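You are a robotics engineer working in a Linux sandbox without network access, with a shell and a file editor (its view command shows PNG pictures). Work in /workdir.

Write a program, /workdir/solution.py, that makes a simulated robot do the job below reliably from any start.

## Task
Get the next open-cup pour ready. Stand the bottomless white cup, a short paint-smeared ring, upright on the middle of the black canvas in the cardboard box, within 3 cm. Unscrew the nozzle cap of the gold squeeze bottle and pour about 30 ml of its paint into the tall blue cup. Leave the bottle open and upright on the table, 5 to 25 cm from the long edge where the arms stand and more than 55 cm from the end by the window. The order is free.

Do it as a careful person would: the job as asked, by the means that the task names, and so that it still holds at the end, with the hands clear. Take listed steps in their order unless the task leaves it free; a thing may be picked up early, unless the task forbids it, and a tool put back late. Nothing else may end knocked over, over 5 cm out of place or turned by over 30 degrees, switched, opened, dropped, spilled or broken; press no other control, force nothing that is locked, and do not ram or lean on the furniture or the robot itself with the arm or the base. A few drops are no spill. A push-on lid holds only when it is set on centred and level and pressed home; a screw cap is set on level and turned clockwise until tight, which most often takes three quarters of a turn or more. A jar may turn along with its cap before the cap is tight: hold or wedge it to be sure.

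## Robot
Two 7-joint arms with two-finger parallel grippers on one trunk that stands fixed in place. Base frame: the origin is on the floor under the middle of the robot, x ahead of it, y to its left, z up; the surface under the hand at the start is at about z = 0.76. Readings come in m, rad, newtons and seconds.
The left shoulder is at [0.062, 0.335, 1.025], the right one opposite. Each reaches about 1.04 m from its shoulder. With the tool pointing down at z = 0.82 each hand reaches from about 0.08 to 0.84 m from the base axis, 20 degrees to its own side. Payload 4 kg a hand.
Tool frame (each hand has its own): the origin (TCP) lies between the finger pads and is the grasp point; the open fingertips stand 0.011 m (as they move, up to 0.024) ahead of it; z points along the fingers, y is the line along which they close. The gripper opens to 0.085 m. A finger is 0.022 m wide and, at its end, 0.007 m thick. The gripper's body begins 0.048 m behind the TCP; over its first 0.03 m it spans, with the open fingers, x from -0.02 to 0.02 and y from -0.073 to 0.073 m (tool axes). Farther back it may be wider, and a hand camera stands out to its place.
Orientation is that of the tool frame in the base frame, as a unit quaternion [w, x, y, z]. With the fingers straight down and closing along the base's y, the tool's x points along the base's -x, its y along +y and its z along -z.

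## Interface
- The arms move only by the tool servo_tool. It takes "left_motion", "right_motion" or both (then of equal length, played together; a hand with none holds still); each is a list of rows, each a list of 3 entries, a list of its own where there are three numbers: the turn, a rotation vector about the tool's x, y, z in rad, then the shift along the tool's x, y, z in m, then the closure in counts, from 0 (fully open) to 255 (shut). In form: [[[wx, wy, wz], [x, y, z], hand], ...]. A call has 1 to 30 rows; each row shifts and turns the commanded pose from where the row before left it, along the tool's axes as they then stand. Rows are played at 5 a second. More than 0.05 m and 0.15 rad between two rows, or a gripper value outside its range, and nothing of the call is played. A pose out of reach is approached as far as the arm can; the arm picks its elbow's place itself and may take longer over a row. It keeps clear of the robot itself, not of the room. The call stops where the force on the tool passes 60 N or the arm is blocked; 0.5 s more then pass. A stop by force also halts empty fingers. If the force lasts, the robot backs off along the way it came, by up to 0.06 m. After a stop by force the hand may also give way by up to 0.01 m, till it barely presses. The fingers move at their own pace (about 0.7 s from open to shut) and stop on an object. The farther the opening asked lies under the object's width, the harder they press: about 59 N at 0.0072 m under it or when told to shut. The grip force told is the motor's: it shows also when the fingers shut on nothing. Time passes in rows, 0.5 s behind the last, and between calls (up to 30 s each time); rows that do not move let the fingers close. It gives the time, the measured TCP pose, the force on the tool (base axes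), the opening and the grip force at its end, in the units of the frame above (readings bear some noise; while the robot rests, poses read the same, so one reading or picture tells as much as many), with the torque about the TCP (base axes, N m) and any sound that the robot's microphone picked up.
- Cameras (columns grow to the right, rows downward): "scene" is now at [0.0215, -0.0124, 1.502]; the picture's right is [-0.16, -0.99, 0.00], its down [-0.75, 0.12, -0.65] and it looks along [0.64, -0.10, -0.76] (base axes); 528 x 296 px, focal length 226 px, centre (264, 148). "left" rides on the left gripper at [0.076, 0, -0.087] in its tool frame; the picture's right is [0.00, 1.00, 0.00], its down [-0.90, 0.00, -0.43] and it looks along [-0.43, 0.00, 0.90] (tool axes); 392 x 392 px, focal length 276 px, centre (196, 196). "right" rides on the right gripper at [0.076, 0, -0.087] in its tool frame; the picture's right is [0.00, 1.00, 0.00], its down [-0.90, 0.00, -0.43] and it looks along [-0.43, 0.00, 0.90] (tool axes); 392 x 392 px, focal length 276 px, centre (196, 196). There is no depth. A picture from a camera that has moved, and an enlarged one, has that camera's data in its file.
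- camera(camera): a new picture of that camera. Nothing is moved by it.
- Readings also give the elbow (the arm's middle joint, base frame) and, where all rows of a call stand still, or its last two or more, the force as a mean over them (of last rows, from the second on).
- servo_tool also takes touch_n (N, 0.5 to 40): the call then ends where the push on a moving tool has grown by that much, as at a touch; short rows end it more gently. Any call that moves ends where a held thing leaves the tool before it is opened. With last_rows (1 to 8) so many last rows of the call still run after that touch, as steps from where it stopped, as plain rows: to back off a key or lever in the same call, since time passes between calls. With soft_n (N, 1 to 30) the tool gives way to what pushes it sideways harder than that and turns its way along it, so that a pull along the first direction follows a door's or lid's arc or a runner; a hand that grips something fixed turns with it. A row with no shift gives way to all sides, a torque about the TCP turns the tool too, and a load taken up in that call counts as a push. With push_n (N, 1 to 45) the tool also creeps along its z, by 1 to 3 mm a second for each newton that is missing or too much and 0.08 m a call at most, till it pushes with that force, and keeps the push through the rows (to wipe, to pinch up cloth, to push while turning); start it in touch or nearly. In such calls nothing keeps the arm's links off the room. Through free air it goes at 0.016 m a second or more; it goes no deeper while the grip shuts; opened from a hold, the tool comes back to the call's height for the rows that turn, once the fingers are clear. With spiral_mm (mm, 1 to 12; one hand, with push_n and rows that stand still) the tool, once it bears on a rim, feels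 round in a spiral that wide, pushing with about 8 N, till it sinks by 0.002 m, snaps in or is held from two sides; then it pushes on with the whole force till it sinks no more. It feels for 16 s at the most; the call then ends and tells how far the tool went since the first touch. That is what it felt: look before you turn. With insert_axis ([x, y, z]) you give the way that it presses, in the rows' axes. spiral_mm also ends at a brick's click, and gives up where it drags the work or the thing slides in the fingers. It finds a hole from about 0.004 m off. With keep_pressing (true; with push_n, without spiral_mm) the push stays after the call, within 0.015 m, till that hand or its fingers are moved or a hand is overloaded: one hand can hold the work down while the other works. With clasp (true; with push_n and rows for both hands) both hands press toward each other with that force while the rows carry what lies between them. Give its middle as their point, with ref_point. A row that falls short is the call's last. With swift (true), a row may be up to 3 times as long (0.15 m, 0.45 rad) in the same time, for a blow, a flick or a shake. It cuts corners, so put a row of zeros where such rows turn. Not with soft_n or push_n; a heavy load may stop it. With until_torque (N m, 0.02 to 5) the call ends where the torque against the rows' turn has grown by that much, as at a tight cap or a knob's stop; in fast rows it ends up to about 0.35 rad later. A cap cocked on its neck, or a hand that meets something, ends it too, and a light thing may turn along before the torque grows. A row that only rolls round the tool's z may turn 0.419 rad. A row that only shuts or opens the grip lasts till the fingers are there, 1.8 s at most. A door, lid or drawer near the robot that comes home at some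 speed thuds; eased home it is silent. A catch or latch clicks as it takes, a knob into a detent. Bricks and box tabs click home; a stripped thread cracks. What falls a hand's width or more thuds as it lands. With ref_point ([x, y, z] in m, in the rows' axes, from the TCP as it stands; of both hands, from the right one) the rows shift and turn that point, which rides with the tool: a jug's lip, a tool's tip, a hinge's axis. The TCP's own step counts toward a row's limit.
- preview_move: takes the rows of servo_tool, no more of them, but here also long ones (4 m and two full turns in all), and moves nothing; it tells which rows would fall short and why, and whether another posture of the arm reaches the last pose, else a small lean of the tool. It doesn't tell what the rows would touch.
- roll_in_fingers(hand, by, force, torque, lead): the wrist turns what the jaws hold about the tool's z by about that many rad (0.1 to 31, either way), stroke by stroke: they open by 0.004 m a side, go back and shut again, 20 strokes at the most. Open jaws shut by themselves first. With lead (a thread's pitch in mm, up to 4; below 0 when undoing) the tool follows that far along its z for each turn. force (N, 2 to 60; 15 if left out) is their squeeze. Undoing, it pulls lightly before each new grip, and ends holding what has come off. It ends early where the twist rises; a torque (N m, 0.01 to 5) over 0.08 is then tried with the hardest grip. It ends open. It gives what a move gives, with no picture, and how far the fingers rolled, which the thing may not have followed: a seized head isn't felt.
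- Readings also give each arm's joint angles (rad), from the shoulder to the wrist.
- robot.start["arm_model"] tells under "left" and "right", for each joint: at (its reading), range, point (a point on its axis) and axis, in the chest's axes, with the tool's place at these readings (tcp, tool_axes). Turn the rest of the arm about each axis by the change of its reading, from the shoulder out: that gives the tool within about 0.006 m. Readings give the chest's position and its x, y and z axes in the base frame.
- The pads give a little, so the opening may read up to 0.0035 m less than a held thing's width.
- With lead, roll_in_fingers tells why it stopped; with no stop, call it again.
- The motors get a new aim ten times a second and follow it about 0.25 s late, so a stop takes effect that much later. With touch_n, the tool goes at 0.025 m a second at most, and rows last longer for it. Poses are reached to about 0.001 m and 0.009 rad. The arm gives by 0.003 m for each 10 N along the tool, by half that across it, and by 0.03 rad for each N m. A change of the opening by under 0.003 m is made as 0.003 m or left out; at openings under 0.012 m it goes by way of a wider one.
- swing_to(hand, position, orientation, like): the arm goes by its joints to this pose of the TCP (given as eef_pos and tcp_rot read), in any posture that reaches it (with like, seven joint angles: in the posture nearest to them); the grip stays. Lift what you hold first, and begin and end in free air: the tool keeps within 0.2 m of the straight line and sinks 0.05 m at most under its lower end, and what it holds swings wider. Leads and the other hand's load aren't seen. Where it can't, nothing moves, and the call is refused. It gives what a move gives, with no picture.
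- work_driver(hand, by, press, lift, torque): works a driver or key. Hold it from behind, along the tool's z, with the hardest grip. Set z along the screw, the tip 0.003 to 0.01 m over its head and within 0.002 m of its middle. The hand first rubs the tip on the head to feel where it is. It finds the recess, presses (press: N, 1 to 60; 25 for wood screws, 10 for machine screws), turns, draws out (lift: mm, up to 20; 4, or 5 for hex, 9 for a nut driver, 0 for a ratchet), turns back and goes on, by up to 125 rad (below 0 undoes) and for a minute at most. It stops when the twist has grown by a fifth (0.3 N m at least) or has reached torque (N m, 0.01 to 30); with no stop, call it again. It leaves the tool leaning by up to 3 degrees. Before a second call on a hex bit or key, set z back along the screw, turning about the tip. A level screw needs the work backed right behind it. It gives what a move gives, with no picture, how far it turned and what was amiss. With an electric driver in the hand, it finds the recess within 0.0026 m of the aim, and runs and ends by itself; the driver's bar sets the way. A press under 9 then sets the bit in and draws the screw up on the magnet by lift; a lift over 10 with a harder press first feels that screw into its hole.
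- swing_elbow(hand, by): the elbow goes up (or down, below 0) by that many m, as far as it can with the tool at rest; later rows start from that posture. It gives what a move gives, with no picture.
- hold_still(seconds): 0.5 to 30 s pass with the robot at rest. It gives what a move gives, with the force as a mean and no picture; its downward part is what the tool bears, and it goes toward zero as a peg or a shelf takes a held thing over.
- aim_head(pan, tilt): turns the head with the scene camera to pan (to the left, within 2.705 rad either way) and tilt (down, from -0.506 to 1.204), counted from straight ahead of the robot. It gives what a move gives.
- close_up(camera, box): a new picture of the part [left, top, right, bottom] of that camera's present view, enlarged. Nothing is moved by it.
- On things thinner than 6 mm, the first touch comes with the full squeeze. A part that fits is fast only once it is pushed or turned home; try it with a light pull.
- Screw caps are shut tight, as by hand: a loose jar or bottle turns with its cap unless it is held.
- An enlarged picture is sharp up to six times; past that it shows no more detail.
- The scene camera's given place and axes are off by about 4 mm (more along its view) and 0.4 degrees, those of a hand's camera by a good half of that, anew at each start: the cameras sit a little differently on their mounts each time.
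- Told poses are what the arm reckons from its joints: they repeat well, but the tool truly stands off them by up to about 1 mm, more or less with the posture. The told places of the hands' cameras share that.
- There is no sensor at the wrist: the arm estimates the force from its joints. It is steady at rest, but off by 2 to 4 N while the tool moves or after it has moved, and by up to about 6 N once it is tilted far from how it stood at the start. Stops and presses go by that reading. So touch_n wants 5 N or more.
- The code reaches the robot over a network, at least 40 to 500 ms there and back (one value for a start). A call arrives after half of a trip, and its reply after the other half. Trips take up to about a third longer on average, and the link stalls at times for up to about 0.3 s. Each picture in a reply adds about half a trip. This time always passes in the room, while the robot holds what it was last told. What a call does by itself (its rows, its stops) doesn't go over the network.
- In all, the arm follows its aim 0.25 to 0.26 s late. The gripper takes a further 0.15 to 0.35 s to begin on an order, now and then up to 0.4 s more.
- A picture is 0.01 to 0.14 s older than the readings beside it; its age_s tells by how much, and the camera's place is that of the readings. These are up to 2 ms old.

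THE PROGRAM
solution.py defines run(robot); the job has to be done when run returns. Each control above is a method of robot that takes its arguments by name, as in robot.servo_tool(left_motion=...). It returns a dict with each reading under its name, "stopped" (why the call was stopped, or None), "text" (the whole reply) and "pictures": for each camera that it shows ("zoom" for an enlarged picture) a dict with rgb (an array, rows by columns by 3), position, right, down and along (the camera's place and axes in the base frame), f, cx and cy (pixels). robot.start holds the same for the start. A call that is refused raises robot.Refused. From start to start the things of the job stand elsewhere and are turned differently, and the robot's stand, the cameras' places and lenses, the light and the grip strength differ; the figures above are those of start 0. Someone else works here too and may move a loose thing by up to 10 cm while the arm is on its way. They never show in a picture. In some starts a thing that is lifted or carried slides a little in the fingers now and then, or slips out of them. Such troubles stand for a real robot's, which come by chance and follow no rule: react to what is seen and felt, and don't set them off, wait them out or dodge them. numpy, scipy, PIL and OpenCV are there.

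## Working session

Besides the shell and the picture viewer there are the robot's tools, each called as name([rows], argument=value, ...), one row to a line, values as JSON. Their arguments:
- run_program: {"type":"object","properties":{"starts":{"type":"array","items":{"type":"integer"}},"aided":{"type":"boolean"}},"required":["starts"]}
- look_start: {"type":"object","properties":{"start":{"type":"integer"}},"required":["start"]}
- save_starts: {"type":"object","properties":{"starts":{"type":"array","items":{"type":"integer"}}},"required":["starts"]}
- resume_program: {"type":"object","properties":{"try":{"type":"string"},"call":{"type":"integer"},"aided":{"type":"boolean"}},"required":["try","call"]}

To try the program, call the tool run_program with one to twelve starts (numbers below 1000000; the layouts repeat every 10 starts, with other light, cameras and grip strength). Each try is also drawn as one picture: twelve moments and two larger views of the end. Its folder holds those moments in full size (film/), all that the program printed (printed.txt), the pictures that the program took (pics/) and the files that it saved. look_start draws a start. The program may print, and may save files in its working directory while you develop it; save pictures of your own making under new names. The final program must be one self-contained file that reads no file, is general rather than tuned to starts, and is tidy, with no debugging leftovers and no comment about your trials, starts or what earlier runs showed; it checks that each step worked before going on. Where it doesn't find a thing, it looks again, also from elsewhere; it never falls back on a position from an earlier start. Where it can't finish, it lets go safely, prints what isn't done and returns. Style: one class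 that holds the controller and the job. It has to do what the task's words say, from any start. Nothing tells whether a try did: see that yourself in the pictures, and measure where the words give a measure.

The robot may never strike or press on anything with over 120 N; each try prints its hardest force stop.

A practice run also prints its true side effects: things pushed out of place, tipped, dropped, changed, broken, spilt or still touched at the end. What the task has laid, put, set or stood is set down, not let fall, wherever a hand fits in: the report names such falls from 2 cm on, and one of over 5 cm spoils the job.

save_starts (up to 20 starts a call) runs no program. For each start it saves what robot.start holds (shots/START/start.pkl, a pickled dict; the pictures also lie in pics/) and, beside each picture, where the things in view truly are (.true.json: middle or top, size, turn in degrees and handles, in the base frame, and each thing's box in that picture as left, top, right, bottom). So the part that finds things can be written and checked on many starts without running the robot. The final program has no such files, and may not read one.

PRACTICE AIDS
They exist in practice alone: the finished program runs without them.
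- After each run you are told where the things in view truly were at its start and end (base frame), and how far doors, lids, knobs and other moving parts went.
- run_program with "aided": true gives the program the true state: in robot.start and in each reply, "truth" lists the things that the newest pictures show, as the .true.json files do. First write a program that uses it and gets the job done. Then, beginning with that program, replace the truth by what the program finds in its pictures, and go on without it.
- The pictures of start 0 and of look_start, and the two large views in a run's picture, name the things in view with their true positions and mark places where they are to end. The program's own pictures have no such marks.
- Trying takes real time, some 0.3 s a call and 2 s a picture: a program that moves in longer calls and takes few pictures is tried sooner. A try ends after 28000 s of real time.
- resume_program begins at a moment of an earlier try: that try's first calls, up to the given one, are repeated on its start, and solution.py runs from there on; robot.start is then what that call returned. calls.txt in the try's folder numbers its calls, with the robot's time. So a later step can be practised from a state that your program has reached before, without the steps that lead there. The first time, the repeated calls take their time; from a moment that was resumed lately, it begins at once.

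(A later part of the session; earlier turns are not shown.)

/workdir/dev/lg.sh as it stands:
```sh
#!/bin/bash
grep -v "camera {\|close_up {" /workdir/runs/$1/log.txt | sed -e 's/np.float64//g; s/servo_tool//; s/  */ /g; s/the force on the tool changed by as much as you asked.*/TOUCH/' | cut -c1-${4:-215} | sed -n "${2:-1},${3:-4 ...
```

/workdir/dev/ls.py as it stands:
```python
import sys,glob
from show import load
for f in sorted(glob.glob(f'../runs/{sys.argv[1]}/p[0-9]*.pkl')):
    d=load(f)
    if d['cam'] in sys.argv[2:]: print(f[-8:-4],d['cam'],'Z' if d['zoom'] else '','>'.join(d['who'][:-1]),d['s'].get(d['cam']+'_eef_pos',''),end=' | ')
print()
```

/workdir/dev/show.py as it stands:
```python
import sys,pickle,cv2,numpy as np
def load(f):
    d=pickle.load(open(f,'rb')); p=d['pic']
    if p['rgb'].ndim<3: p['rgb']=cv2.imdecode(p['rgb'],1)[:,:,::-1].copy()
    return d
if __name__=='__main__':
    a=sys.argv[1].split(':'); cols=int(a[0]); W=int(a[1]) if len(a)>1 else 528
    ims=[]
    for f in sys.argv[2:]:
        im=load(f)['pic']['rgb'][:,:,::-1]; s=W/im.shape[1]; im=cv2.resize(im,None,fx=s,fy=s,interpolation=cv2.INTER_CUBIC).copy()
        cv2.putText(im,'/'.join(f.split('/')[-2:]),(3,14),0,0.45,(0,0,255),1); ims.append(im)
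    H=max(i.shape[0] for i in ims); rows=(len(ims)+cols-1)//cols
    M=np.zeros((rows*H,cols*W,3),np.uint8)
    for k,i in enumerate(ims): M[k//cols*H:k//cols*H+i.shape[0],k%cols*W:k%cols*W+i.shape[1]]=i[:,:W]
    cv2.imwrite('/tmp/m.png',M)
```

```bash
cd /workdir/dev; for s in 31 33; do echo "== $s"; ./lg.sh 012_start$s 1 400 210 | sed -n '/take the ring/,/take the bottle/p' | grep -v "spot cup\|spot bottle" | head -48; done
```

```text
== 31
 choose take the ring [((0.035), 0.002)] -80 of 10
18 42.2 place_ring>pick_ring>swing swing_to left [0.4281, 0.106, 1.0999] q [-0.04 0.11 -0.03 1.91 2.22 -1.16 -1.32] el 1.4431 F [1.7, -1.3, -0.3] op 0.0853 0.0 
19 43.1 place_ring>pick_ring>grip left [0.4287, 0.1066, 1.0994] q [-0.04 0.11 -0.03 1.91 2.22 -1.16 -1.32] el 1.4431 F [1.9, -0.8, -0.3] op 0.0853 0.1 
20 46.0 place_ring>pick_ring>move left [0.4285, 0.1069, 0.8666] q [-0.06 0.6 -0.07 2.25 1.69 -0.79 -0.4 ] el 1.373 F [1.8, -0.3, -0.8] op 0.0853 0.2 
 spot ring [0.44 0.0279] [0.71, 0.77] err [-2.0089 -1.111 ] true [0.442 0.029 0.779]
22 47.5 place_ring>pick_ring>move left [0.4306, 0.079, 0.831] q [-0. 0.7 -0.11 2.24 1.52 -0.74 -0.28] el 1.3462 F [2.4, -2.4, 0.7] op 0.0853 0.1 
 spot ring [0.4404 0.028 ] [0.69] err [-1.5925 -0.985 ] true [0.442 0.029 0.779]
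24 49.5 pick_ring>take_ring>move left [0.4316, 0.0796, 0.8313] q [-0.01 0.7 -0.11 2.25 1.5 -0.74 -0.25] el 1.3459 F [3.6, -2.5, 0.5] op 0.0853 0.2 
25 53.0 place_ring>pick_ring>take_ring left [0.4401, 0.0281, 0.7848] q [ 0.11 0.85 -0.14 2.19 1.25 -0.71 -0.08] el 1.3019 F [1.5, -1.4, 0.8] op 0.0853 0.0 
26 55.0 take_ring>take>grip left [0.4397, 0.0283, 0.7858] q [ 0.11 0.85 -0.14 2.18 1.27 -0.7 -0.1 ] el 1.3019 F [1.3, -1.2, 2.2] op 0.0649 0.9 
TROUBLE the fingers missed the ring
 MOVED bottomless plastic cup [0.44, 0.026, 0.779] -> [0.432, 0.017, 0.779] tilt 0
30 57.6 park>lift_clear>move left [0.4397, 0.0274, 0.9368] q [ 0.1 0.44 -0.16 2.12 1.79 -0.7 -0.84] el 1.4062 F [-0.3, -1.3, 1.5] op 0.0552 0.1 stopped in row 5 (left hand): the held thing left the tool; the co
31 59.1 pick_ring>survey>aim_head aim_head {'pan': 0.0, 'tilt': 0.92}
 spot ring [0.5832 0.0245] [0.52, 0.81, 0.52, 0.38] err [151.1547 7.4922] true [0.432 0.017 0.779]
 spot ring None [0.36] err None true [0.432 0.017 0.779]
34 61.5 pick_ring>survey>aim_head aim_head {'pan': 0.4, 'tilt': 0.92}
 spot ring [0.4386 0.0044] [0.77, 0.38, 0.55, 0.72] err [ 6.5661 -12.6008] true [0.432 0.017 0.779]
 spot ring None [0.42] err None true [0.432 0.017 0.779]
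37 64.0 pick_ring>survey>aim_head aim_head {'pan': -0.4, 'tilt': 0.92}
 spot ring [0.4323 0.0106] [0.83, 0.77, 0.47, 0.59] err [ 0.3436 -6.405 ] true [0.432 0.017 0.779]
 spot ring None [0.61] err None true [0.432 0.017 0.779]
40 66.3 pick_ring>survey>aim_head aim_head {'pan': 0.0, 'tilt': 0.92}
 spot ring None [0.39, 0.24, 0.32, 0.31] err None true [0.432 0.017 0.779]
 spot ring None [0.33, 0.65, 0.0, 0.28] err None true [0.432 0.017 0.779]
TROUBLE the ring was not found
46 69.6 park>grip left [0.4397, 0.0274, 0.9367] q [ 0.09 0.44 -0.16 2.12 1.79 -0.7 -0.84] el 1.406 F [-0.4, -1.2, 1.8] op 0.0752 0.1 
47 71.5 park>lift_clear>move left [0.4396, 0.0271, 1.1207] q [ 0.15 0.13 -0.08 1.81 2.24 -1.03 -1.55] el 1.442 F [3.1, 0.0, -1.8] op 0.0752 0.0 
48 75.4 park>swing swing_to left [0.38, 0.4605, 1.1497] q [-0.98 0.33 0.04 1.55 2.39 -1.89 -0.9 ] el 1.423 F [3.0, -1.6, -1.3] op 0.0752 0.1 
 spot ring [0.4344 0.0066] [0.92, 0.6, 0.66, 0.58] err [ 2.4114 -10.3991] true [0.432 0.017 0.779]
 spot ring None [0.4] err None true [0.432 0.017 0.779]
51 77.7 pick_ring>survey>aim_head aim_head {'pan': 0.4, 'tilt': 0.92}
 spot ring [0.4394 0.0053] [0.77, 0.4, 0.58, 0.46] err [ 7.4317 -11.7045] true [0.432 0.017 0.779]
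 spot ring None [0.4] err None true [0.432 0.017 0.779]
54 80.3 pick_ring>survey>aim_head aim_head {'pan': -0.4, 'tilt': 0.92}
 spot ring [0.432 0.0102] [0.84, 0.27, 0.65, 0.69] err [ 0.0146 -6.812 ] true [0.432 0.017 0.779]
 spot ring None [0.65] err None true [0.432 0.017 0.779]
57 82.6 pick_ring>survey>aim_head aim_head {'pan': 0.0, 'tilt': 0.92}
 spot ring [0.4299 0.0182] [0.9, 0.0, 0.39, 0.79] err [-2.0584 1.2249] true [0.432 0.017 0.779]
 spot ring [0.4284 0.0215] [0.9, 0.18] err [-3.555 4.5279] true [0.432 0.017 0.779]
 choose take the ring [((0.051), 0.002)] -80 of 8
61 87.3 place_ring>pick_ring>swing swing_to left [0.4124, 0.1089, 1.1001] q [-0.08 0.07 -0.07 1.95 2.22 -1.16 -1.32] el 1.4441 F [1.7, -2.3, 0.0] op 0.0752 0.1 
62 88.8 place_ring>pick_ring>grip left [0.4126, 0.1092, 1.1003] q [-0.08 0.07 -0.07 1.95 2.22 -1.16 -1.32] el 1.4441 F [1.6, -2.2, 0.0] op 0.0853 0.0 
63 91.0 place_ring>pick_ring>move left [0.4131, 0.1101, 0.865] q [-0.08 0.59 -0.07 2.29 1.67 -0.79 -0.36] el 1.375 F [1.6, -0.4, -0.1] op 0.0853 0.1 
 spot ring [0.4298 0.0167] [0.76, 0.16] err [-2.2197 -0.2757] true [0.432 0.017 0.779]
65 92.5 place_ring>pick_ring>move left [0.4212, 0.0683, 0.8311] q [ 0.02 0.7 -0.12 2.27 1.45 -0.73 -0.22] el 1.3459 F [2.2, -0.3, 0.6] op 0.0853 0.1 
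 spot ring [0.4298 0.0163] [0.66] err [-2.1591 -0.7416] true [0.432 0.017 0.779]
67 93.8 pick_ring>take_ring>move left [0.4212, 0.0677, 0.8323] q [ 0.02 0.7 -0.12 2.27 1.45 -0.72 -0.23] el 1.348 F [3.2, -0.2, -0.5] op 0.0853 0.2 
== 33
 choose take the ring [((0.047), 0.001)] -60 of 14
14 35.5 place_ring>pick_ring>swing swing_to left [0.3477, 0.4177, 1.0999] q [-0.97 0.12 0.07 1.9 2.43 -1.61 -0.9 ] el 1.443 F [-0.3, -1.3, 0.1] op 0.0853 0.0 
15 36.6 place_ring>pick_ring>grip left [0.3477, 0.4177, 1.0999] q [-0.97 0.12 0.07 1.9 2.43 -1.61 -0.9 ] el 1.443 F [-0.2, -1.2, -0.1] op 0.0853 0.1 
16 38.8 place_ring>pick_ring>move left [0.3481, 0.4165, 0.8644] q [-1.02 0.61 0.02 2.23 2.26 -1.02 -0.31] el 1.371 F [1.1, -1.0, -0.2] op 0.0853 0.1 
 spot ring [0.3838 0.3328] [0.98, 0.11] err [-0.206 -3.1585] true [0.384 0.336 0.779]
18 40.7 place_ring>pick_ring>move left [0.3569, 0.3776, 0.8322] q [-0.98 0.69 -0.06 2.32 2.11 -0.87 -0.18] el 1.35 F [1.0, -1.1, -0.6] op 0.0853 0.1 
 spot ring [0.3834 0.334 ] [0.99] err [-0.5686 -1.9736] true [0.384 0.336 0.779]
20 42.3 pick_ring>take_ring>move left [0.3579, 0.3791, 0.8328] q [-0.98 0.69 -0.06 2.32 2.11 -0.87 -0.19] el 1.351 F [0.6, -0.8, -0.5] op 0.0853 0.2 
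21 46.0 place_ring>pick_ring>take_ring left [0.3839, 0.3343, 0.785] q [-0.91 0.85 -0.17 2.36 1.8 -0.7 0.05] el 1.302 F [0.7, -0.8, -0.6] op 0.0853 0.1 
22 47.6 take_ring>take>grip left [0.3837, 0.3348, 0.7855] q [-0.91 0.85 -0.18 2.37 1.79 -0.7 0.06] el 1.302 F [-0.3, -0.4, 2.3] op 0.0567 4.5 
 MOVED bottomless plastic cup [0.383, 0.335, 0.779] -> [0.383, 0.335, 0.844] tilt 0
23 49.6 place_ring>pick_ring>move left [0.3834, 0.3348, 0.8495] q [-0.89 0.63 -0.15 2.37 1.97 -0.8 -0.23] el 1.3661 F [1.4, -1.5, -2.2] op 0.0567 4.3 
 MOVED bottomless plastic cup [0.383, 0.335, 0.844] -> [0.383, 0.334, 1.094] tilt 0
24 52.1 place_ring>pick_ring>move left [0.3826, 0.334, 1.1] q [-0.85 0.02 -0.07 2. 2.33 -1.44 -1.07] el 1.4449 F [2.3, -1.1, -0.9] op 0.0567 4.6 
 MOVED bottomless plastic cup [0.383, 0.334, 1.094] -> [0.383, 0.335, 1.064] tilt 15
25 54.0 place_ring>lift_clear>move left [0.3836, 0.3338, 1.1198] q [-0.84 0. -0.07 1.96 2.34 -1.49 -1.12] el 1.4461 F [1.3, -1.5, -2.2] op 0.0585 1.6 
 MOVED bottomless plastic cup [0.383, 0.335, 1.064] -> [0.43, 0.177, 0.79] tilt 98
26 55.0 place_ring>swing swing_to left [0.3836, 0.3346, 1.1197] q [-0.85 0. -0.07 1.95 2.34 -1.49 -1.12] el 1.4461 F [1.1, -0.8, -1.6] op 0.0549 0.0 stopped (left hand): the held thing left the tool; the comman
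 SOUND heard: thud
TROUBLE the ring slipped out of the fingers
 MOVED bottomless plastic cup [0.431, 0.177, 0.79] -> [0.436, 0.181, 0.79] tilt 98
 MOVED bottomless plastic cup [0.436, 0.181, 0.79] -> [0.433, 0.179, 0.79] tilt 98
30 58.1 park>grip left [0.3835, 0.3345, 1.1197] q [-0.85 0. -0.07 1.95 2.34 -1.49 -1.12] el 1.4461 F [1.1, -0.8, -1.6] op 0.0749 0.0 
31 60.3 park>swing swing_to left [0.3797, 0.4606, 1.1503] q [-0.99 0.33 0.03 1.55 2.39 -1.89 -0.9 ] el 1.423 F [1.7, -2.3, -1.0] op 0.0749 0.0 
 spot ring None [0.25, 0.6, 0.58, 0.59] err None true [0.434 0.18 0.789]
33 62.7 pick_ring>survey>aim_head aim_head {'pan': 0.4, 'tilt': 0.92}
 spot ring None [0.33, 0.6, 0.6, 0.53] err None true [0.434 0.18 0.789]
35 65.2 pick_ring>survey>aim_head aim_head {'pan': -0.4, 'tilt': 0.92}
 spot ring None [0.58, 0.32, 0.63, 0.56] err None true [0.434 0.18 0.789]
37 67.5 pick_ring>survey>aim_head aim_head {'pan': 0.0, 'tilt': 0.92}
 spot ring None [0.58, 0.52, 0.0, 0.52] err None true [0.434 0.18 0.789]
 spot ring None [0.0, 0.0, 0.27, 0.0] err None true [0.434 0.18 0.789]
TROUBLE the ring was not found
 spot ring None [0.27, 0.64, 0.57, 0.56] err None true [0.434 0.18 0.789]
44 72.8 pick_ring>survey>aim_head aim_head {'pan': 0.4, 'tilt': 0.92}
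 spot ring None [0.26, 0.6, 0.55, 0.57] err None true [0.434 0.18 0.789]
46 75.3 pick_ring>survey>aim_head aim_head {'pan': -0.4, 'tilt': 0.92}
 spot ring [0.5919 0.5158] [0.62, 0.65, 0.31, 0.54] err [157.8689 335.7601] true [0.434 0.18 0.789]
 spot ring None [0.32] err None true [0.434 0.18 0.789]
49 78.2 pick_ring>survey>aim_head aim_head {'pan': 0.0, 'tilt': 0.92}
 spot ring None [0.5, 0.56, 0.0, 0.52] err None true [0.434 0.18 0.789]
 spot ring None [0.0, 0.0, 0.27, 0.0] err None true [0.434 0.18 0.789]
TROUBLE the ring was not found
 spot ring [0.5959 0.521 ] [0.27, 0.68, 0.61, 0.58] err [161.9006 341.0194] true [0.434 0.18 0.789]
 spot ring None [0.4] err None true [0.434 0.18 0.789]
57 84.1 pick_ring>survey>aim_head aim_head {'pan': 0.4, 'tilt': 0.92}
 spot ring None [0.25, 0.6, 0.53, 0.57] err None true [0.434 0.18 0.789]
59 86.7 pick_ring>survey>aim_head aim_head {'pan': -0.4, 'tilt': 0.92}
```

```bash
cd /workdir/dev; for s in 32 36 35; do echo "== $s"; ./lg.sh 012_start$s 1 400 210 | sed -n '/take the ring/,/take the bottle/p' | grep -v "spot cup\|spot bottle" | head -28; done
```

```text
== 32
 choose take the ring [((0.038), 0.001)] -30 of 12
14 30.0 place_ring>pick_ring>swing swing_to left [0.3967, 0.4717, 1.1001] q [-1.01 0.02 0.07 2. 2.26 -1.3 -1.2 ] el 1.4451 F [1.7, 1.3, -0.4] op 0.0851 0.0 
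15 30.8 place_ring>pick_ring>grip left [0.3968, 0.4724, 1.0995] q [-1.01 0.02 0.07 2. 2.26 -1.3 -1.2 ] el 1.445 F [1.6, 1.4, -0.4] op 0.0851 0.1 
16 32.7 place_ring>pick_ring>move left [0.3969, 0.4711, 0.866] q [-1.09 0.56 -0.01 2.37 1.79 -0.86 -0.28] el 1.38 F [0.4, 0.6, -0.8] op 0.0851 0.1 
 spot ring [0.4669 0.42 ] [0.95] err [-0.1495 -1.9934] true [0.467 0.422 0.779]
18 33.8 place_ring>pick_ring>move left [0.4218, 0.4466, 0.832] q [-1.01 0.68 -0.06 2.4 1.54 -0.8 -0.07] el 1.3511 F [0.1, 0.8, -1.3] op 0.0851 0.2 
 spot ring [0.4669 0.4202] [0.97] err [-0.1146 -1.8457] true [0.467 0.422 0.779]
20 34.7 pick_ring>take_ring>move left [0.4224, 0.446, 0.8312] q [-1. 0.68 -0.06 2.4 1.54 -0.79 -0.08] el 1.352 F [0.0, 0.8, -1.5] op 0.0851 0.1 
21 38.0 place_ring>pick_ring>take_ring left [0.4666, 0.4205, 0.7847] q [-0.86 0.84 -0.1 2.37 1.23 -0.78 0.11] el 1.305 F [1.1, 1.2, -1.0] op 0.0851 0.0 
22 40.3 take_ring>take>grip left [0.4665, 0.4207, 0.7852] q [-0.86 0.84 -0.1 2.37 1.23 -0.78 0.12] el 1.3058 F [1.1, 1.1, -1.1] op 0.0568 6.7 
 MOVED bottomless plastic cup [0.468, 0.42, 0.779] -> [0.468, 0.42, 0.844] tilt 0
23 42.0 place_ring>pick_ring>move left [0.4662, 0.4207, 0.8497] q [-0.9 0.62 -0.16 2.37 1.44 -0.71 -0.19] el 1.3671 F [1.2, -0.1, -1.9] op 0.0568 5.9 
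 MOVED bottomless plastic cup [0.468, 0.42, 0.844] -> [0.468, 0.42, 1.095] tilt 0
24 44.4 place_ring>pick_ring>move left [0.4659, 0.4203, 1.1011] q [-0.88 0.02 -0.1 2. 2.2 -1.08 -1.38] el 1.4449 F [0.8, 1.7, -1.2] op 0.0568 6.3 
 MOVED bottomless plastic cup [0.468, 0.42, 1.095] -> [0.468, 0.42, 1.113] tilt 0
25 45.1 place_ring>lift_clear>move left [0.4663, 0.4201, 1.1192] q [-0.88 0. -0.1 1.96 2.22 -1.12 -1.44] el 1.446 F [0.9, 0.9, -1.5] op 0.0568 5.9 
26 ['place_ring', 'swing'] REFUSED swing_to was refused: it found no way there; nothing moved
 MOVED bottomless plastic cup [0.468, 0.42, 1.113] -> [0.701, 0.364, 1.267] tilt 35
27 49.5 place_ring>swing>swing swing_to left [0.6968, 0.3629, 1.2711] q [-0.3 0.12 -0.09 1.82 1.13 -0.37 -0.73] el 1.4421 F [0.5, 0.8, -0.5] op 0.0568 6.1 
28 ['place_ring', 'swing', 'swing'] REFUSED swing_to was refused: it found no way there; nothing moved
 MOVED bottomless plastic cup [0.701, 0.364, 1.267] -> [0.719, 0.28, 1.214] tilt 23
29 52.0 swing>swing>swing swing_to left [0.7157, 0.2797, 1.2181] q [ 0.05 0.18 -0.02 1.75 0.68 0.01 -0.48] el 1.4389 F [-0.6, 0.2, -2.5] op 0.0568 5.8 
 MOVED bottomless plastic cup [0.719, 0.28, 1.214] -> [0.642, 0.107, 1.114] tilt 0
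30 54.9 swing>swing>swing swing_to left [0.6401, 0.1075, 1.1199] q [ 0.35 0.23 -0.02 1.69 0. 0.38 0. ] el 1.434 F [1.3, 1.4, 0.1] op 0.0568 5.8 
 canvas [ 0.915 -0.002] [ 0.5694 42.6667] err [-2. 1.]
 MOVED bottomless plastic cup [0.642, 0.107, 1.114] -> [0.708, 0.08, 1.067] tilt 1
32 56.3 place_ring>move left [0.7078, 0.0796, 1.0752] q [ 0.36 0.43 -0.01 1.55 0.01 0.32 -0.01] el 1.4069 F [0.1, 0.8, -0.5] op 0.0563 3.9 stopped in row 4 (left hand): the held thing left the tool; the command
TROUBLE the left hand did not get where it should (stopped in row 4 (left hand): the held thing left the tool; the commanded pose is now the measured one)
== 36
 choose take the ring [((0.023), 0.004)] 20 of 5
14 49.8 place_ring>pick_ring>swing swing_to left [0.3693, 0.085, 1.1004] q [ 1.2 0.13 -0.1 1.89 -2.26 -1.34 1.18] el 1.4417 F [0.7, -1.6, -1.0] op 0.0853 0.1 
15 50.9 place_ring>pick_ring>grip left [0.3692, 0.085, 1.1003] q [ 1.2 0.13 -0.1 1.89 -2.26 -1.34 1.18] el 1.4417 F [0.8, -1.8, -0.9] op 0.0853 0.0 
16 53.3 place_ring>pick_ring>move left [0.3682, 0.085, 0.8644] q [ 1.31 0.61 0.02 2.22 -1.91 -0.89 0.4 ] el 1.3702 F [-0.7, -0.8, -1.2] op 0.0853 0.0 
 spot ring [0.4506 0.1154] [0.94] err [1.5924 1.364 ] true [0.449 0.114 0.779]
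18 55.2 place_ring>pick_ring>move left [0.4023, 0.0974, 0.8313] q [ 1.24 0.7 0.08 2.24 -1.74 -0.79 0.3 ] el 1.3468 F [-1.3, -1.8, -1.5] op 0.0853 0.1 
 spot ring [0.4501 0.1154] [0.99] err [1.1495 1.4464] true [0.449 0.114 0.779]
20 56.8 pick_ring>take_ring>move left [0.4008, 0.0972, 0.8327] q [ 1.25 0.7 0.08 2.24 -1.73 -0.8 0.28] el 1.3469 F [-1.3, -2.0, -2.1] op 0.0853 0.2 
21 60.5 place_ring>pick_ring>take_ring left [0.4505, 0.1158, 0.7848] q [ 1.14 0.84 0.14 2.22 -1.46 -0.72 0.09] el 1.303 F [-1.7, -1.2, -0.7] op 0.0853 0.0 
22 62.3 take_ring>take>grip left [0.4501, 0.1158, 0.7852] q [ 1.14 0.84 0.14 2.22 -1.46 -0.72 0.09] el 1.304 F [-2.1, -1.3, -0.1] op 0.0569 4.9 
 MOVED bottomless plastic cup [0.45, 0.115, 0.779] -> [0.451, 0.115, 0.843] tilt 0
23 64.4 place_ring>pick_ring>move left [0.4506, 0.116, 0.8493] q [ 1.14 0.65 0.15 2.22 -1.64 -0.73 0.37] el 1.3581 F [-0.8, -1.5, -1.2] op 0.0562 6.0 
 MOVED bottomless plastic cup [0.451, 0.115, 0.843] -> [0.446, 0.113, 1.087] tilt 2
24 66.8 place_ring>pick_ring>move left [0.4506, 0.1154, 1.1001] q [ 1.06 0.13 0.03 1.88 -2.21 -1.14 1.35] el 1.442 F [-1.5, -1.1, -1.0] op 0.0554 2.5 
 MOVED bottomless plastic cup [0.446, 0.113, 1.087] -> [0.446, 0.112, 1.107] tilt 2
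25 67.9 place_ring>lift_clear>move left [0.4506, 0.114, 1.1202] q [ 1.05 0.12 0.02 1.83 -2.23 -1.18 1.4 ] el 1.4431 F [-0.4, -1.4, -1.7] op 0.0551 3.0 
26 ['place_ring', 'swing'] REFUSED swing_to was refused: it found no way there; nothing moved
 MOVED bottomless plastic cup [0.446, 0.112, 1.107] -> [0.609, 0.019, 1.26] tilt 33
27 72.8 place_ring>swing>swing swing_to left [0.6082, 0.0248, 1.2726] q [ 0.72 0.1 0.04 1.85 -1.14 -0.41 0.72] el 1.4429 F [0.0, -1.1, -0.8] op 0.0554 3.0 
28 ['place_ring', 'swing', 'swing'] REFUSED swing_to was refused: it found no way there; nothing moved
 MOVED bottomless plastic cup [0.609, 0.019, 1.26] -> [0.629, 0.046, 0.801] tilt 83
29 75.9 swing>swing>swing swing_to left [0.6055, 0.0206, 1.2369] q [ 0.75 0.09 0.22 1.84 -1. -0.05 0.75] el 1.444 F [-0.4, -2.9, -0.4] op 0.0547 0.0 stopped (left hand): the held thing left the tool; the comman
 SOUND heard: thud
TROUBLE the ring slipped out of the fingers
 MOVED bottomless plastic cup [0.629, 0.046, 0.801] -> [0.628, 0.046, 0.796] tilt 98
33 79.1 park>grip left [0.6054, 0.0204, 1.237] q [ 0.75 0.09 0.22 1.84 -1. -0.05 0.75] el 1.444 F [-0.3, -2.4, -0.2] op 0.0749 0.1 
34 90.8 park>swing swing_to left [0.3799, 0.4602, 1.1501] q [-0.97 0.33 0.05 1.55 2.39 -1.89 -0.9 ] el 1.423 F [-0.3, -2.9, -0.4] op 0.0749 0.0 
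 spot ring None [0.26, 0.46, 0.51, 0.5] err None true [0.628 0.046 0.796]
== 35
 choose take the ring [((0.062), 0.003)] -100 of 12
15 38.6 place_ring>pick_ring>swing swing_to left [0.3119, 0.3553, 1.1005] q [-0.7 0.23 0.02 1.75 2.63 -1.84 -0.64] el 1.4339 F [1.1, -1.9, 5.7] op 0.0853 0.1 
16 39.4 place_ring>pick_ring>grip left [0.3122, 0.3555, 1.1005] q [-0.7 0.24 0.02 1.75 2.63 -1.84 -0.64] el 1.434 F [1.1, -2.0, 5.4] op 0.0853 0.1 
17 41.5 place_ring>pick_ring>move left [0.3116, 0.3557, 0.8644] q [-0.7 0.66 0.02 2.06 2.61 -1.19 -0.27] el 1.358 F [-0.4, -2.1, 5.6] op 0.0853 0.1 
 spot ring [0.2887 0.2654] [0.75, 0.1] err [ 0.689 -3.6265] true [0.288 0.269 0.779]
19 42.7 place_ring>pick_ring>move left [0.2976, 0.3161, 0.8318] q [-0.67 0.71 -0.02 2.19 2.52 -1.02 -0.2 ] el 1.344 F [1.6, -1.5, 5.9] op 0.0853 0.0 
 spot ring None [0.47, 0.1] err None true [0.288 0.269 0.779]
TROUBLE the ring is no longer where it was
24 45.8 park>lift_clear>move left [0.2988, 0.3157, 1.1204] q [-0.62 0.13 0.04 1.8 2.59 -1.84 -0.72] el 1.4421 F [0.6, -2.8, 4.8] op 0.0853 0.1 
25 47.6 park>swing swing_to left [0.3804, 0.4601, 1.1501] q [-0.98 0.33 0.03 1.54 2.39 -1.89 -0.9 ] el 1.423 F [-0.3, -3.5, 3.8] op 0.0853 0.1 
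 spot ring [0.2987 0.267 ] [0.88, 0.41, 0.59, 0.46] err [10.6617 -2.0327] true [0.288 0.269 0.779]
 spot ring [0.2965 0.2675] [0.86] err [ 8.5154 -1.4838] true [0.288 0.269 0.779]
 choose take the ring [((0.062), 0.003)] -100 of 12
29 50.0 place_ring>pick_ring>swing swing_to left [0.3124, 0.3556, 1.0998] q [-0.7 0.23 0.02 1.75 2.63 -1.83 -0.63] el 1.434 F [1.4, -1.7, 5.5] op 0.0853 0.1 
30 50.8 place_ring>pick_ring>grip left [0.3121, 0.3554, 1.0998] q [-0.7 0.23 0.02 1.75 2.63 -1.83 -0.63] el 1.434 F [1.6, -2.0, 5.5] op 0.0853 0.0 
31 52.8 place_ring>pick_ring>move left [0.3111, 0.3553, 0.8654] q [-0.69 0.66 0.03 2.06 2.6 -1.2 -0.27] el 1.358 F [-0.4, -1.8, 5.4] op 0.0853 0.2 
 spot ring [0.2888 0.2655] [0.72, 0.14] err [ 0.7615 -3.5425] true [0.288 0.269 0.779]
33 53.9 place_ring>pick_ring>move left [0.2978, 0.3172, 0.8318] q [-0.67 0.71 -0.02 2.18 2.53 -1.02 -0.21] el 1.3439 F [1.3, -0.5, 5.7] op 0.0853 0.0 
 spot ring None [0.54, 0.11] err None true [0.288 0.269 0.779]
TROUBLE the ring is no longer where it was
38 57.0 park>lift_clear>move left [0.2958, 0.3159, 1.1201] q [-0.63 0.13 0.03 1.81 2.6 -1.84 -0.71] el 1.4419 F [0.5, -2.6, 4.1] op 0.0853 0.0 
39 58.7 park>swing swing_to left [0.3799, 0.4599, 1.1505] q [-0.98 0.33 0.04 1.55 2.39 -1.89 -0.91] el 1.4232 F [2.0, -2.5, 5.7] op 0.0853 0.1 
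 spot ring [0.2986 0.2668] [0.85, 0.37, 0.44, 0.4] err [10.5704 -2.2057] true [0.288 0.269 0.779]
 spot ring [0.2966 0.2674] [0.86] err [ 8.6386 -1.628 ] true [0.288 0.269 0.779]
 choose take the ring [((0.062), 0.003)] -100 of 12
43 61.1 place_ring>pick_ring>swing swing_to left [0.3118, 0.355, 1.0994] q [-0.69 0.23 0.03 1.75 2.63 -1.83 -0.63] el 1.4339 F [1.7, -1.3, 5.5] op 0.0853 0.0 
44 61.8 place_ring>pick_ring>grip left [0.3122, 0.3553, 1.0996] q [-0.69 0.23 0.03 1.75 2.63 -1.83 -0.63] el 1.4339 F [1.7, -1.5, 5.4] op 0.0853 0.0 
45 63.8 place_ring>pick_ring>move left [0.3119, 0.3554, 0.8654] q [-0.7 0.66 0.02 2.06 2.61 -1.2 -0.28] el 1.3579 F [1.2, -2.4, 5.2] op 0.0853 0.0 
```

```bash
cd /workdir/dev; for s in 38 37; do echo "== $s"; ./lg.sh 012_start$s 1 400 210 | sed -n '/take the ring/,/take the bottle/p' | grep -v "spot cup\|spot bottle" | head -$([ $s = 38 ] && echo 66 || echo 12); done; R=../runs/012_start; python show.py 4:390 ${R}31/p021.pkl ${R}31/p023.pkl ${R}31/p028.pkl ${R}31/p050.pkl ${R}35/p018.pkl ${R}35/p020.pkl ${R}33/p017.pkl ${R}33/p019.pkl; for s in 31 32 33 35 36 38; do python ls.py 012_start$s left | cut -c1-900; done
```

```text
== 38
 choose take the ring [((0.039), 0.001)] -60 of 10
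14 36.3 place_ring>pick_ring>swing swing_to left [0.3585, 0.3911, 1.1] q [-0.89 0.09 0.07 1.94 2.4 -1.57 -0.95] el 1.444 F [1.8, -0.3, 1.8] op 0.0853 0.0 
15 37.2 place_ring>pick_ring>grip left [0.3585, 0.3911, 1.1001] q [-0.89 0.09 0.07 1.94 2.4 -1.57 -0.95] el 1.444 F [1.8, -0.3, 1.8] op 0.0853 0.1 
16 39.5 place_ring>pick_ring>move left [0.3583, 0.3916, 0.8647] q [-0.95 0.59 0.01 2.28 2.18 -0.98 -0.29] el 1.3741 F [0.0, -0.5, 0.4] op 0.0853 0.2 
 spot ring [0.4089 0.3023] [0.97, 0.1] err [ 2.9119 -5.6986] true [0.406 0.308 0.779]
18 41.1 place_ring>pick_ring>move left [0.3823, 0.3472, 0.832] q [-0.86 0.68 -0.07 2.34 1.98 -0.83 -0.18] el 1.353 F [0.0, 0.4, 1.6] op 0.0853 0.1 
 spot ring [0.4081 0.3037] [0.97] err [ 2.0788 -4.2541] true [0.406 0.308 0.779]
20 42.4 pick_ring>take_ring>move left [0.3822, 0.3486, 0.8323] q [-0.88 0.69 -0.09 2.35 1.97 -0.82 -0.16] el 1.3502 F [0.4, -0.8, 0.2] op 0.0853 0.1 
21 46.0 place_ring>pick_ring>take_ring left [0.4078, 0.3034, 0.7841] q [-0.78 0.86 -0.19 2.37 1.62 -0.69 0.1 ] el 1.2999 F [0.5, -0.2, 0.5] op 0.0853 0.1 
22 47.5 take_ring>take>grip left [0.4083, 0.3045, 0.7847] q [-0.79 0.86 -0.19 2.37 1.64 -0.69 0.09] el 1.301 F [0.8, -0.6, 1.7] op 0.0565 4.5 
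 MOVED bottomless plastic cup [0.407, 0.308, 0.779] -> [0.407, 0.308, 0.845] tilt 0
23 49.4 place_ring>pick_ring>move left [0.4083, 0.3044, 0.8497] q [-0.78 0.63 -0.18 2.37 1.85 -0.76 -0.23] el 1.3649 F [1.6, -0.2, -0.7] op 0.0565 4.3 
 MOVED bottomless plastic cup [0.407, 0.308, 0.845] -> [0.407, 0.308, 1.096] tilt 0
24 51.9 place_ring>pick_ring>move left [0.4081, 0.3043, 1.101] q [-0.75 0.02 -0.11 2. 2.29 -1.35 -1.15] el 1.4449 F [0.5, -0.8, -0.1] op 0.0565 4.7 
 MOVED bottomless plastic cup [0.407, 0.308, 1.096] -> [0.407, 0.308, 1.115] tilt 0
25 52.8 place_ring>lift_clear>move left [0.4083, 0.305, 1.1194] q [-0.75 0. -0.1 1.96 2.29 -1.4 -1.2 ] el 1.4461 F [0.7, -0.3, -0.5] op 0.0565 4.6 
26 ['place_ring', 'swing'] REFUSED swing_to was refused: it found no way there; nothing moved
 MOVED bottomless plastic cup [0.407, 0.308, 1.115] -> [0.661, 0.266, 1.28] tilt 40
27 57.6 place_ring>swing>swing swing_to left [0.6599, 0.2629, 1.2846] q [-0.25 0.06 -0.13 1.9 1.15 -0.52 -0.6 ] el 1.445 F [1.4, -3.4, -0.5] op 0.0565 4.7 
28 ['place_ring', 'swing', 'swing'] REFUSED swing_to was refused: it found no way there; nothing moved
 MOVED bottomless plastic cup [0.661, 0.266, 1.28] -> [0.673, 0.234, 1.226] tilt 27
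29 61.2 swing>swing>swing swing_to left [0.673, 0.2317, 1.2312] q [ 0.1 0.08 -0.03 1.87 0.67 -0.09 -0.4 ] el 1.444 F [2.0, -1.5, 0.9] op 0.0565 5.0 
 MOVED bottomless plastic cup [0.673, 0.234, 1.226] -> [0.581, 0.115, 1.115] tilt 0
30 63.8 swing>swing>swing swing_to left [0.5837, 0.1135, 1.1201] q [ 0.37 0.11 -0.02 1.84 0. 0.35 0. ] el 1.443 F [1.1, -0.1, 0.6] op 0.0565 4.6 
 canvas [0.8475 0.023 ] [ 0.516 42. ] err [-19.5 26. ]
 MOVED bottomless plastic cup [0.581, 0.115, 1.115] -> [0.733, 0.068, 0.996] tilt 0
32 66.5 place_ring>move left [0.7357, 0.0665, 1.0002] q [ 0.35 0.58 -0.02 1.56 -0.01 0.17 0.02] el 1.3771 F [1.1, -2.0, 0.1] op 0.0565 4.1 
 MOVED bottomless plastic cup [0.733, 0.068, 0.996] -> [0.847, 0.024, 0.89] tilt 0
33 68.7 place_ring>move left [0.8491, 0.0227, 0.8943] q [ 0.37 0.97 0. 1.14 -0.02 0.2 0.02] el 1.263 F [-0.4, -1.1, 0.3] op 0.0565 4.6 
 MOVED bottomless plastic cup [0.847, 0.024, 0.89] -> [0.845, 0.025, 0.868] tilt 0
34 70.9 place_ring>set_down left [0.8475, 0.0231, 0.8717] q [ 0.37 1. 0. 1.16 -0.02 0.14 0.01] el 1.253 F [0.4, -1.2, 5.0] op 0.0565 4.8 
35 72.4 place_ring>release>grip left [0.8474, 0.0241, 0.8677] q [ 0.37 1. 0. 1.17 -0.02 0.13 0.02] el 1.2519 F [0.6, -2.3, 0.6] op 0.0853 0.1 
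36 74.1 place_ring>move left [0.7998, 0.0408, 0.9206] q [ 0.36 0.82 -0.01 1.37 -0.01 0.1 0.02] el 1.3109 F [1.1, -1.3, 0.4] op 0.0853 0.0 
37 75.8 place_ring>move left [0.7371, 0.0664, 1.0005] q [ 0.37 0.58 0. 1.55 -0.01 0.18 0.01] el 1.3761 F [2.2, -2.7, -0.2] op 0.0853 0.0 
 spot ring [0.8496 0.0221] [1.0, 0.27, 0.23, 0.4] err [ 4.593 -2.9004] true [0.845 0.025 0.868]
39 78.4 place_ring>move left [0.568, 0.133, 1.1203] q [ 0.33 0.06 -0.04 1.9 -0.02 0.35 0.04] el 1.4452 F [1.9, -2.1, 0.7] op 0.0853 0.1 
 canvas [ 0.8715 -0.0055] [ 0.622 41.3333] err [ 4.5 -1.5]
TROUBLE the ring stands off the middle of the canvas
44 88.0 park>swing swing_to left [0.3799, 0.4597, 1.1499] q [-0.98 0.33 0.05 1.55 2.39 -1.89 -0.9 ] el 1.4231 F [1.2, -1.1, 1.0] op 0.0853 0.0 
45 95.8 place_ring>swing swing_to left [0.5941, 0.11, 1.1201] q [ 0.38 0.13 -0.01 1.82 0.01 0.36 -0. ] el 1.4421 F [1.6, -1.2, 0.0] op 0.0853 0.0 
 canvas [ 0.8715 -0.006 ] [ 0.6303 41.3333] err [ 4.5 -2. ]
47 98.5 place_ring>move left [0.7616, 0.0386, 0.9997] q [ 0.37 0.65 -0.02 1.42 0. 0.23 0.01] el 1.359 F [-0.3, -1.7, 0.2] op 0.0853 0.1 
 spot ring None [0.39, 0.48, 0.26, 0.31] err None true [0.845 0.025 0.868]
TROUBLE the ring is not seen upright on the canvas
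52 101.6 park>lift_clear>move left [0.7603, 0.0386, 1.1192] q [ 0.38 0.55 -0.02 1.2 0. 0.56 0.01] el 1.3831 F [0.2, -2.3, 0.4] op 0.0853 0.1 
53 109.7 park>swing swing_to left [0.3799, 0.4599, 1.1504] q [-0.98 0.33 0.04 1.55 2.39 -1.89 -0.91] el 1.4229 F [1.2, -0.8, 0.6] op 0.0853 0.0 
 spot ring None [0.25, 0.53, 0.55, 0.56] err None true [0.845 0.025 0.868]
55 111.8 pick_ring>survey>aim_head aim_head {'pan': 0.4, 'tilt': 0.92}
 spot ring [ 0.3204 -0.0202] [0.32, 0.51, 0.5, 0.72] err [-524.6042 -45.2373] true [0.845 0.025 0.868]
 spot ring None [0.25] err None true [0.845 0.025 0.868]
58 114.6 pick_ring>survey>aim_head aim_head {'pan': -0.4, 'tilt': 0.92}
 spot ring [ 0.3268 -0.0145] [0.27, 0.58, 0.74, 0.68] err [-518.208 -39.5407] true [0.845 0.025 0.868]
 spot ring None [0.23] err None true [0.845 0.025 0.868]
61 117.0 pick_ring>survey>aim_head aim_head {'pan': 0.0, 'tilt': 0.92}
 spot ring None [0.22, 0.0, 0.0, 0.0] err None true [0.845 0.025 0.868]
 spot ring None [0.0, 0.27, 0.0, 0.0] err None true [0.845 0.025 0.868]
TROUBLE the ring was not found
 spot ring None [0.25, 0.53, 0.59, 0.56] err None true [0.845 0.025 0.868]
68 120.9 pick_ring>survey>aim_head aim_head {'pan': 0.4, 'tilt': 0.92}
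 spot ring [ 0.3209 -0.0209] [0.35, 0.53, 0.54, 0.71] err [-524.074 -45.8592] true [0.845 0.025 0.868]
 spot ring None [0.22] err None true [0.845 0.025 0.868]
71 123.6 pick_ring>survey>aim_head aim_head {'pan': -0.4, 'tilt': 0.92}
 spot ring [0.5245 0.0336] [0.28, 0.55, 0.73, 0.69] err [-320.493 8.5843] true [0.845 0.025 0.868]
 spot ring None [0.25] err None true [0.845 0.025 0.868]
74 126.0 pick_ring>survey>aim_head aim_head {'pan': 0.0, 'tilt': 0.92}
 spot ring None [0.0, 0.27, 0.0, 0.0] err None true [0.845 0.025 0.868]
== 37
 choose take the ring [((0.049), 0.006)] 70 of 8
14 52.0 place_ring>pick_ring>swing swing_to left [0.2798, 0.1481, 1.0995] q [ 1.19 0.32 -0.06 1.64 -2.62 -1.86 0.64] el 1.424 F [-1.8, 1.6, 0.6] op 0.0853 0.2 
15 52.9 place_ring>pick_ring>grip left [0.2799, 0.1482, 1.0995] q [ 1.18 0.32 -0.06 1.64 -2.62 -1.86 0.64] el 1.4248 F [-1.9, 1.6, 0.5] op 0.0853 0.1 
16 55.1 place_ring>pick_ring>move left [0.2779, 0.1491, 0.8655] q [ 1.21 0.7 -0.03 1.94 -2.61 -1.26 0.32] el 1.348 F [-2.4, 1.1, 0.7] op 0.0853 0.1 
 spot ring [0.3114 0.2285] [0.98] err [0.4156 0.5371] true [0.311 0.228 0.779]
 MOVED bottomless plastic cup [0.311, 0.228, 0.779] -> [0.353, 0.184, 0.779] tilt 0
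18 56.6 place_ring>pick_ring>move left [0.2937, 0.179, 0.832] q [ 1.16 0.75 -0. 2.03 -2.54 -1.12 0.28] el 1.3329 F [-3.2, 0.4, 0.1] op 0.0853 0.1 
 MOVED bottomless plastic cup [0.353, 0.184, 0.779] -> [0.362, 0.175, 0.779] tilt 0
 spot ring [0.3594 0.1764] [0.76] err [-2.5786 1.4152] true [0.362 0.175 0.779]
TROUBLE the ring is no longer where it was
 MOVED bottomless plastic cup [0.362, 0.175, 0.779] -> [0.369, 0.167, 0.779] tilt 0
23 60.5 park>lift_clear>move left [0.291, 0.179, 1.1201] q [ 1.13 0.24 -0.05 1.67 -2.58 -1.87 0.72] el 1.4339 F [-2.8, 0.8, 0.3] op 0.0853 0.1 
p021 left  track>look [0.4285, 0.1069, 0.8666] | p023 left  track>look [0.4306, 0.079, 0.831] | p028 left  look [0.4397, 0.0283, 0.7858] | p041 left  survey>look [0.4397, 0.0275, 0.9367] | p044 left  look [0.4397, 0.0275, 0.9367] | p058 left  survey>look [0.3802, 0.4597, 1.1498] | p059 left Z survey>zoom [0.3802, 0.4597, 1.1498] | p064 left  track>look [0.4131, 0.1101, 0.865] | p066 left  track>look [0.4212, 0.0683, 0.8311] | p071 left  look [0.4287, 0.0159, 0.7854] | p082 left  track>look [0.412, 0.0949, 0.8651] | p084 left  look [0.412, 0.0949, 0.8651] | p131 left  track>look [0.3258, -0.0129, 1.1346] | p137 left  track>look [0.3262, -0.0127, 1.0361] | p141 left Z look_into_cup>zoom [0.3263, -0.0126, 1.036] | 
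p017 left  track>look [0.3969, 0.4711, 0.866] | p019 left  track>look [0.4218, 0.4466, 0.832] | p031 left  refine_canvas>look [0.6401, 0.1075, 1.1199] | p034 left  look [0.7078, 0.0796, 1.0752] | p038 left  refine_canvas>look [0.6356, 0.1075, 1.1205] | p045 left  ring_on_canvas>look [0.8019, 0.0406, 1.0002] | p047 left  refine_canvas>look [0.6346, 0.1073, 1.1207] | p079 left  track>look [0.3231, 0.2475, 1.1353] | p086 left  track>look [0.3198, 0.2498, 1.0347] | p090 left Z look_into_cup>zoom [0.3198, 0.2497, 1.0351] | 
p017 left  track>look [0.3481, 0.4165, 0.8644] | p019 left  track>look [0.3569, 0.3776, 0.8322] | p028 left  look [0.3836, 0.3346, 1.1197] | p038 left  survey>look [0.3797, 0.4602, 1.1501] | p041 left  look [0.3797, 0.4602, 1.1501] | p050 left  survey>look [0.3797, 0.4602, 1.1501] | p053 left  look [0.3797, 0.4602, 1.1501] | p062 left  survey>look [0.3797, 0.4602, 1.1501] | p065 left  look [0.3797, 0.4602, 1.1501] | p097 left  track>look [0.3442, 0.1818, 1.1352] | p104 left  track>look [0.3427, 0.186, 1.0345] | p108 left Z look_into_cup>zoom [0.3427, 0.1861, 1.0347] | 
p018 left  track>look [0.3116, 0.3557, 0.8644] | p020 left  track>look [0.2976, 0.3161, 0.8318] | p022 left  look [0.2976, 0.3161, 0.8318] | p032 left  track>look [0.3111, 0.3553, 0.8654] | p034 left  track>look [0.2978, 0.3172, 0.8318] | p036 left  look [0.2978, 0.3172, 0.8318] | p046 left  track>look [0.3119, 0.3554, 0.8654] | p048 left  track>look [0.2987, 0.3165, 0.8316] | p050 left  look [0.2987, 0.3165, 0.8316] | p060 left  track>look [0.3113, 0.3563, 0.8656] | p062 left  track>look [0.298, 0.3164, 0.8313] | p064 left  look [0.298, 0.3164, 0.8313] | p111 left  track>look [0.311, 0.0096, 1.135] | p117 left  track>look [0.3166, 0.0086, 1.0357] | p123 left  look [0.3165, 0.0086, 1.0358] |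 p144 left  track>look [0.3112, 0.0102, 1.1354] | p150 left  track>look [0.3169, 0.0064, 1.0349] | p154 left Z look_into_cup>zoom [0.3167, 0.0065, 1.0352] | 
p017 left  track>look [0.3682, 0.085, 0.8644] | p019 left  track>look [0.4023, 0.0974, 0.8313] | p031 left  look [0.6055, 0.0206, 1.2369] | p042 left  survey>look [0.38, 0.4601, 1.1501] | p045 left  look [0.38, 0.4601, 1.1501] | p054 left  survey>look [0.38, 0.4601, 1.1501] | p057 left  look [0.38, 0.4601, 1.1501] | p066 left  survey>look [0.38, 0.4601, 1.1501] | p069 left  look [0.38, 0.4601, 1.1501] | p103 left  track>look [0.2633, 0.3276, 1.135] | p110 left  track>look [0.2612, 0.3233, 1.0348] | p114 left Z look_into_cup>zoom [0.2613, 0.3234, 1.0353] | 
p017 left  track>look [0.3583, 0.3916, 0.8647] | p019 left  track>look [0.3823, 0.3472, 0.832] | p031 left  refine_canvas>look [0.5837, 0.1135, 1.1201] | p038 left  ring_on_canvas>look [0.7371, 0.0664, 1.0005] | p040 left  refine_canvas>look [0.568, 0.133, 1.1203] | p042 left  look [0.568, 0.133, 1.1203] | p046 left  refine_canvas>look [0.5941, 0.11, 1.1201] | p048 left  ring_on_canvas>look [0.7616, 0.0386, 0.9997] | p050 left  look [0.7616, 0.0386, 0.9997] | p062 left  survey>look [0.3801, 0.4598, 1.1503] | p065 left  look [0.3801, 0.4598, 1.1503] | p075 left  survey>look [0.3801, 0.4598, 1.1503] | p078 left  look [0.3801, 0.4598, 1.1503] | p110 left  track>look [0.2492, 0.0919, 1.1352] | p117 left  track>look [0.2538, 0.0916, 1.0353] | p121 left Z look_into_cup>zoom [0.2538, 0.0918, 1.0353] | 
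```

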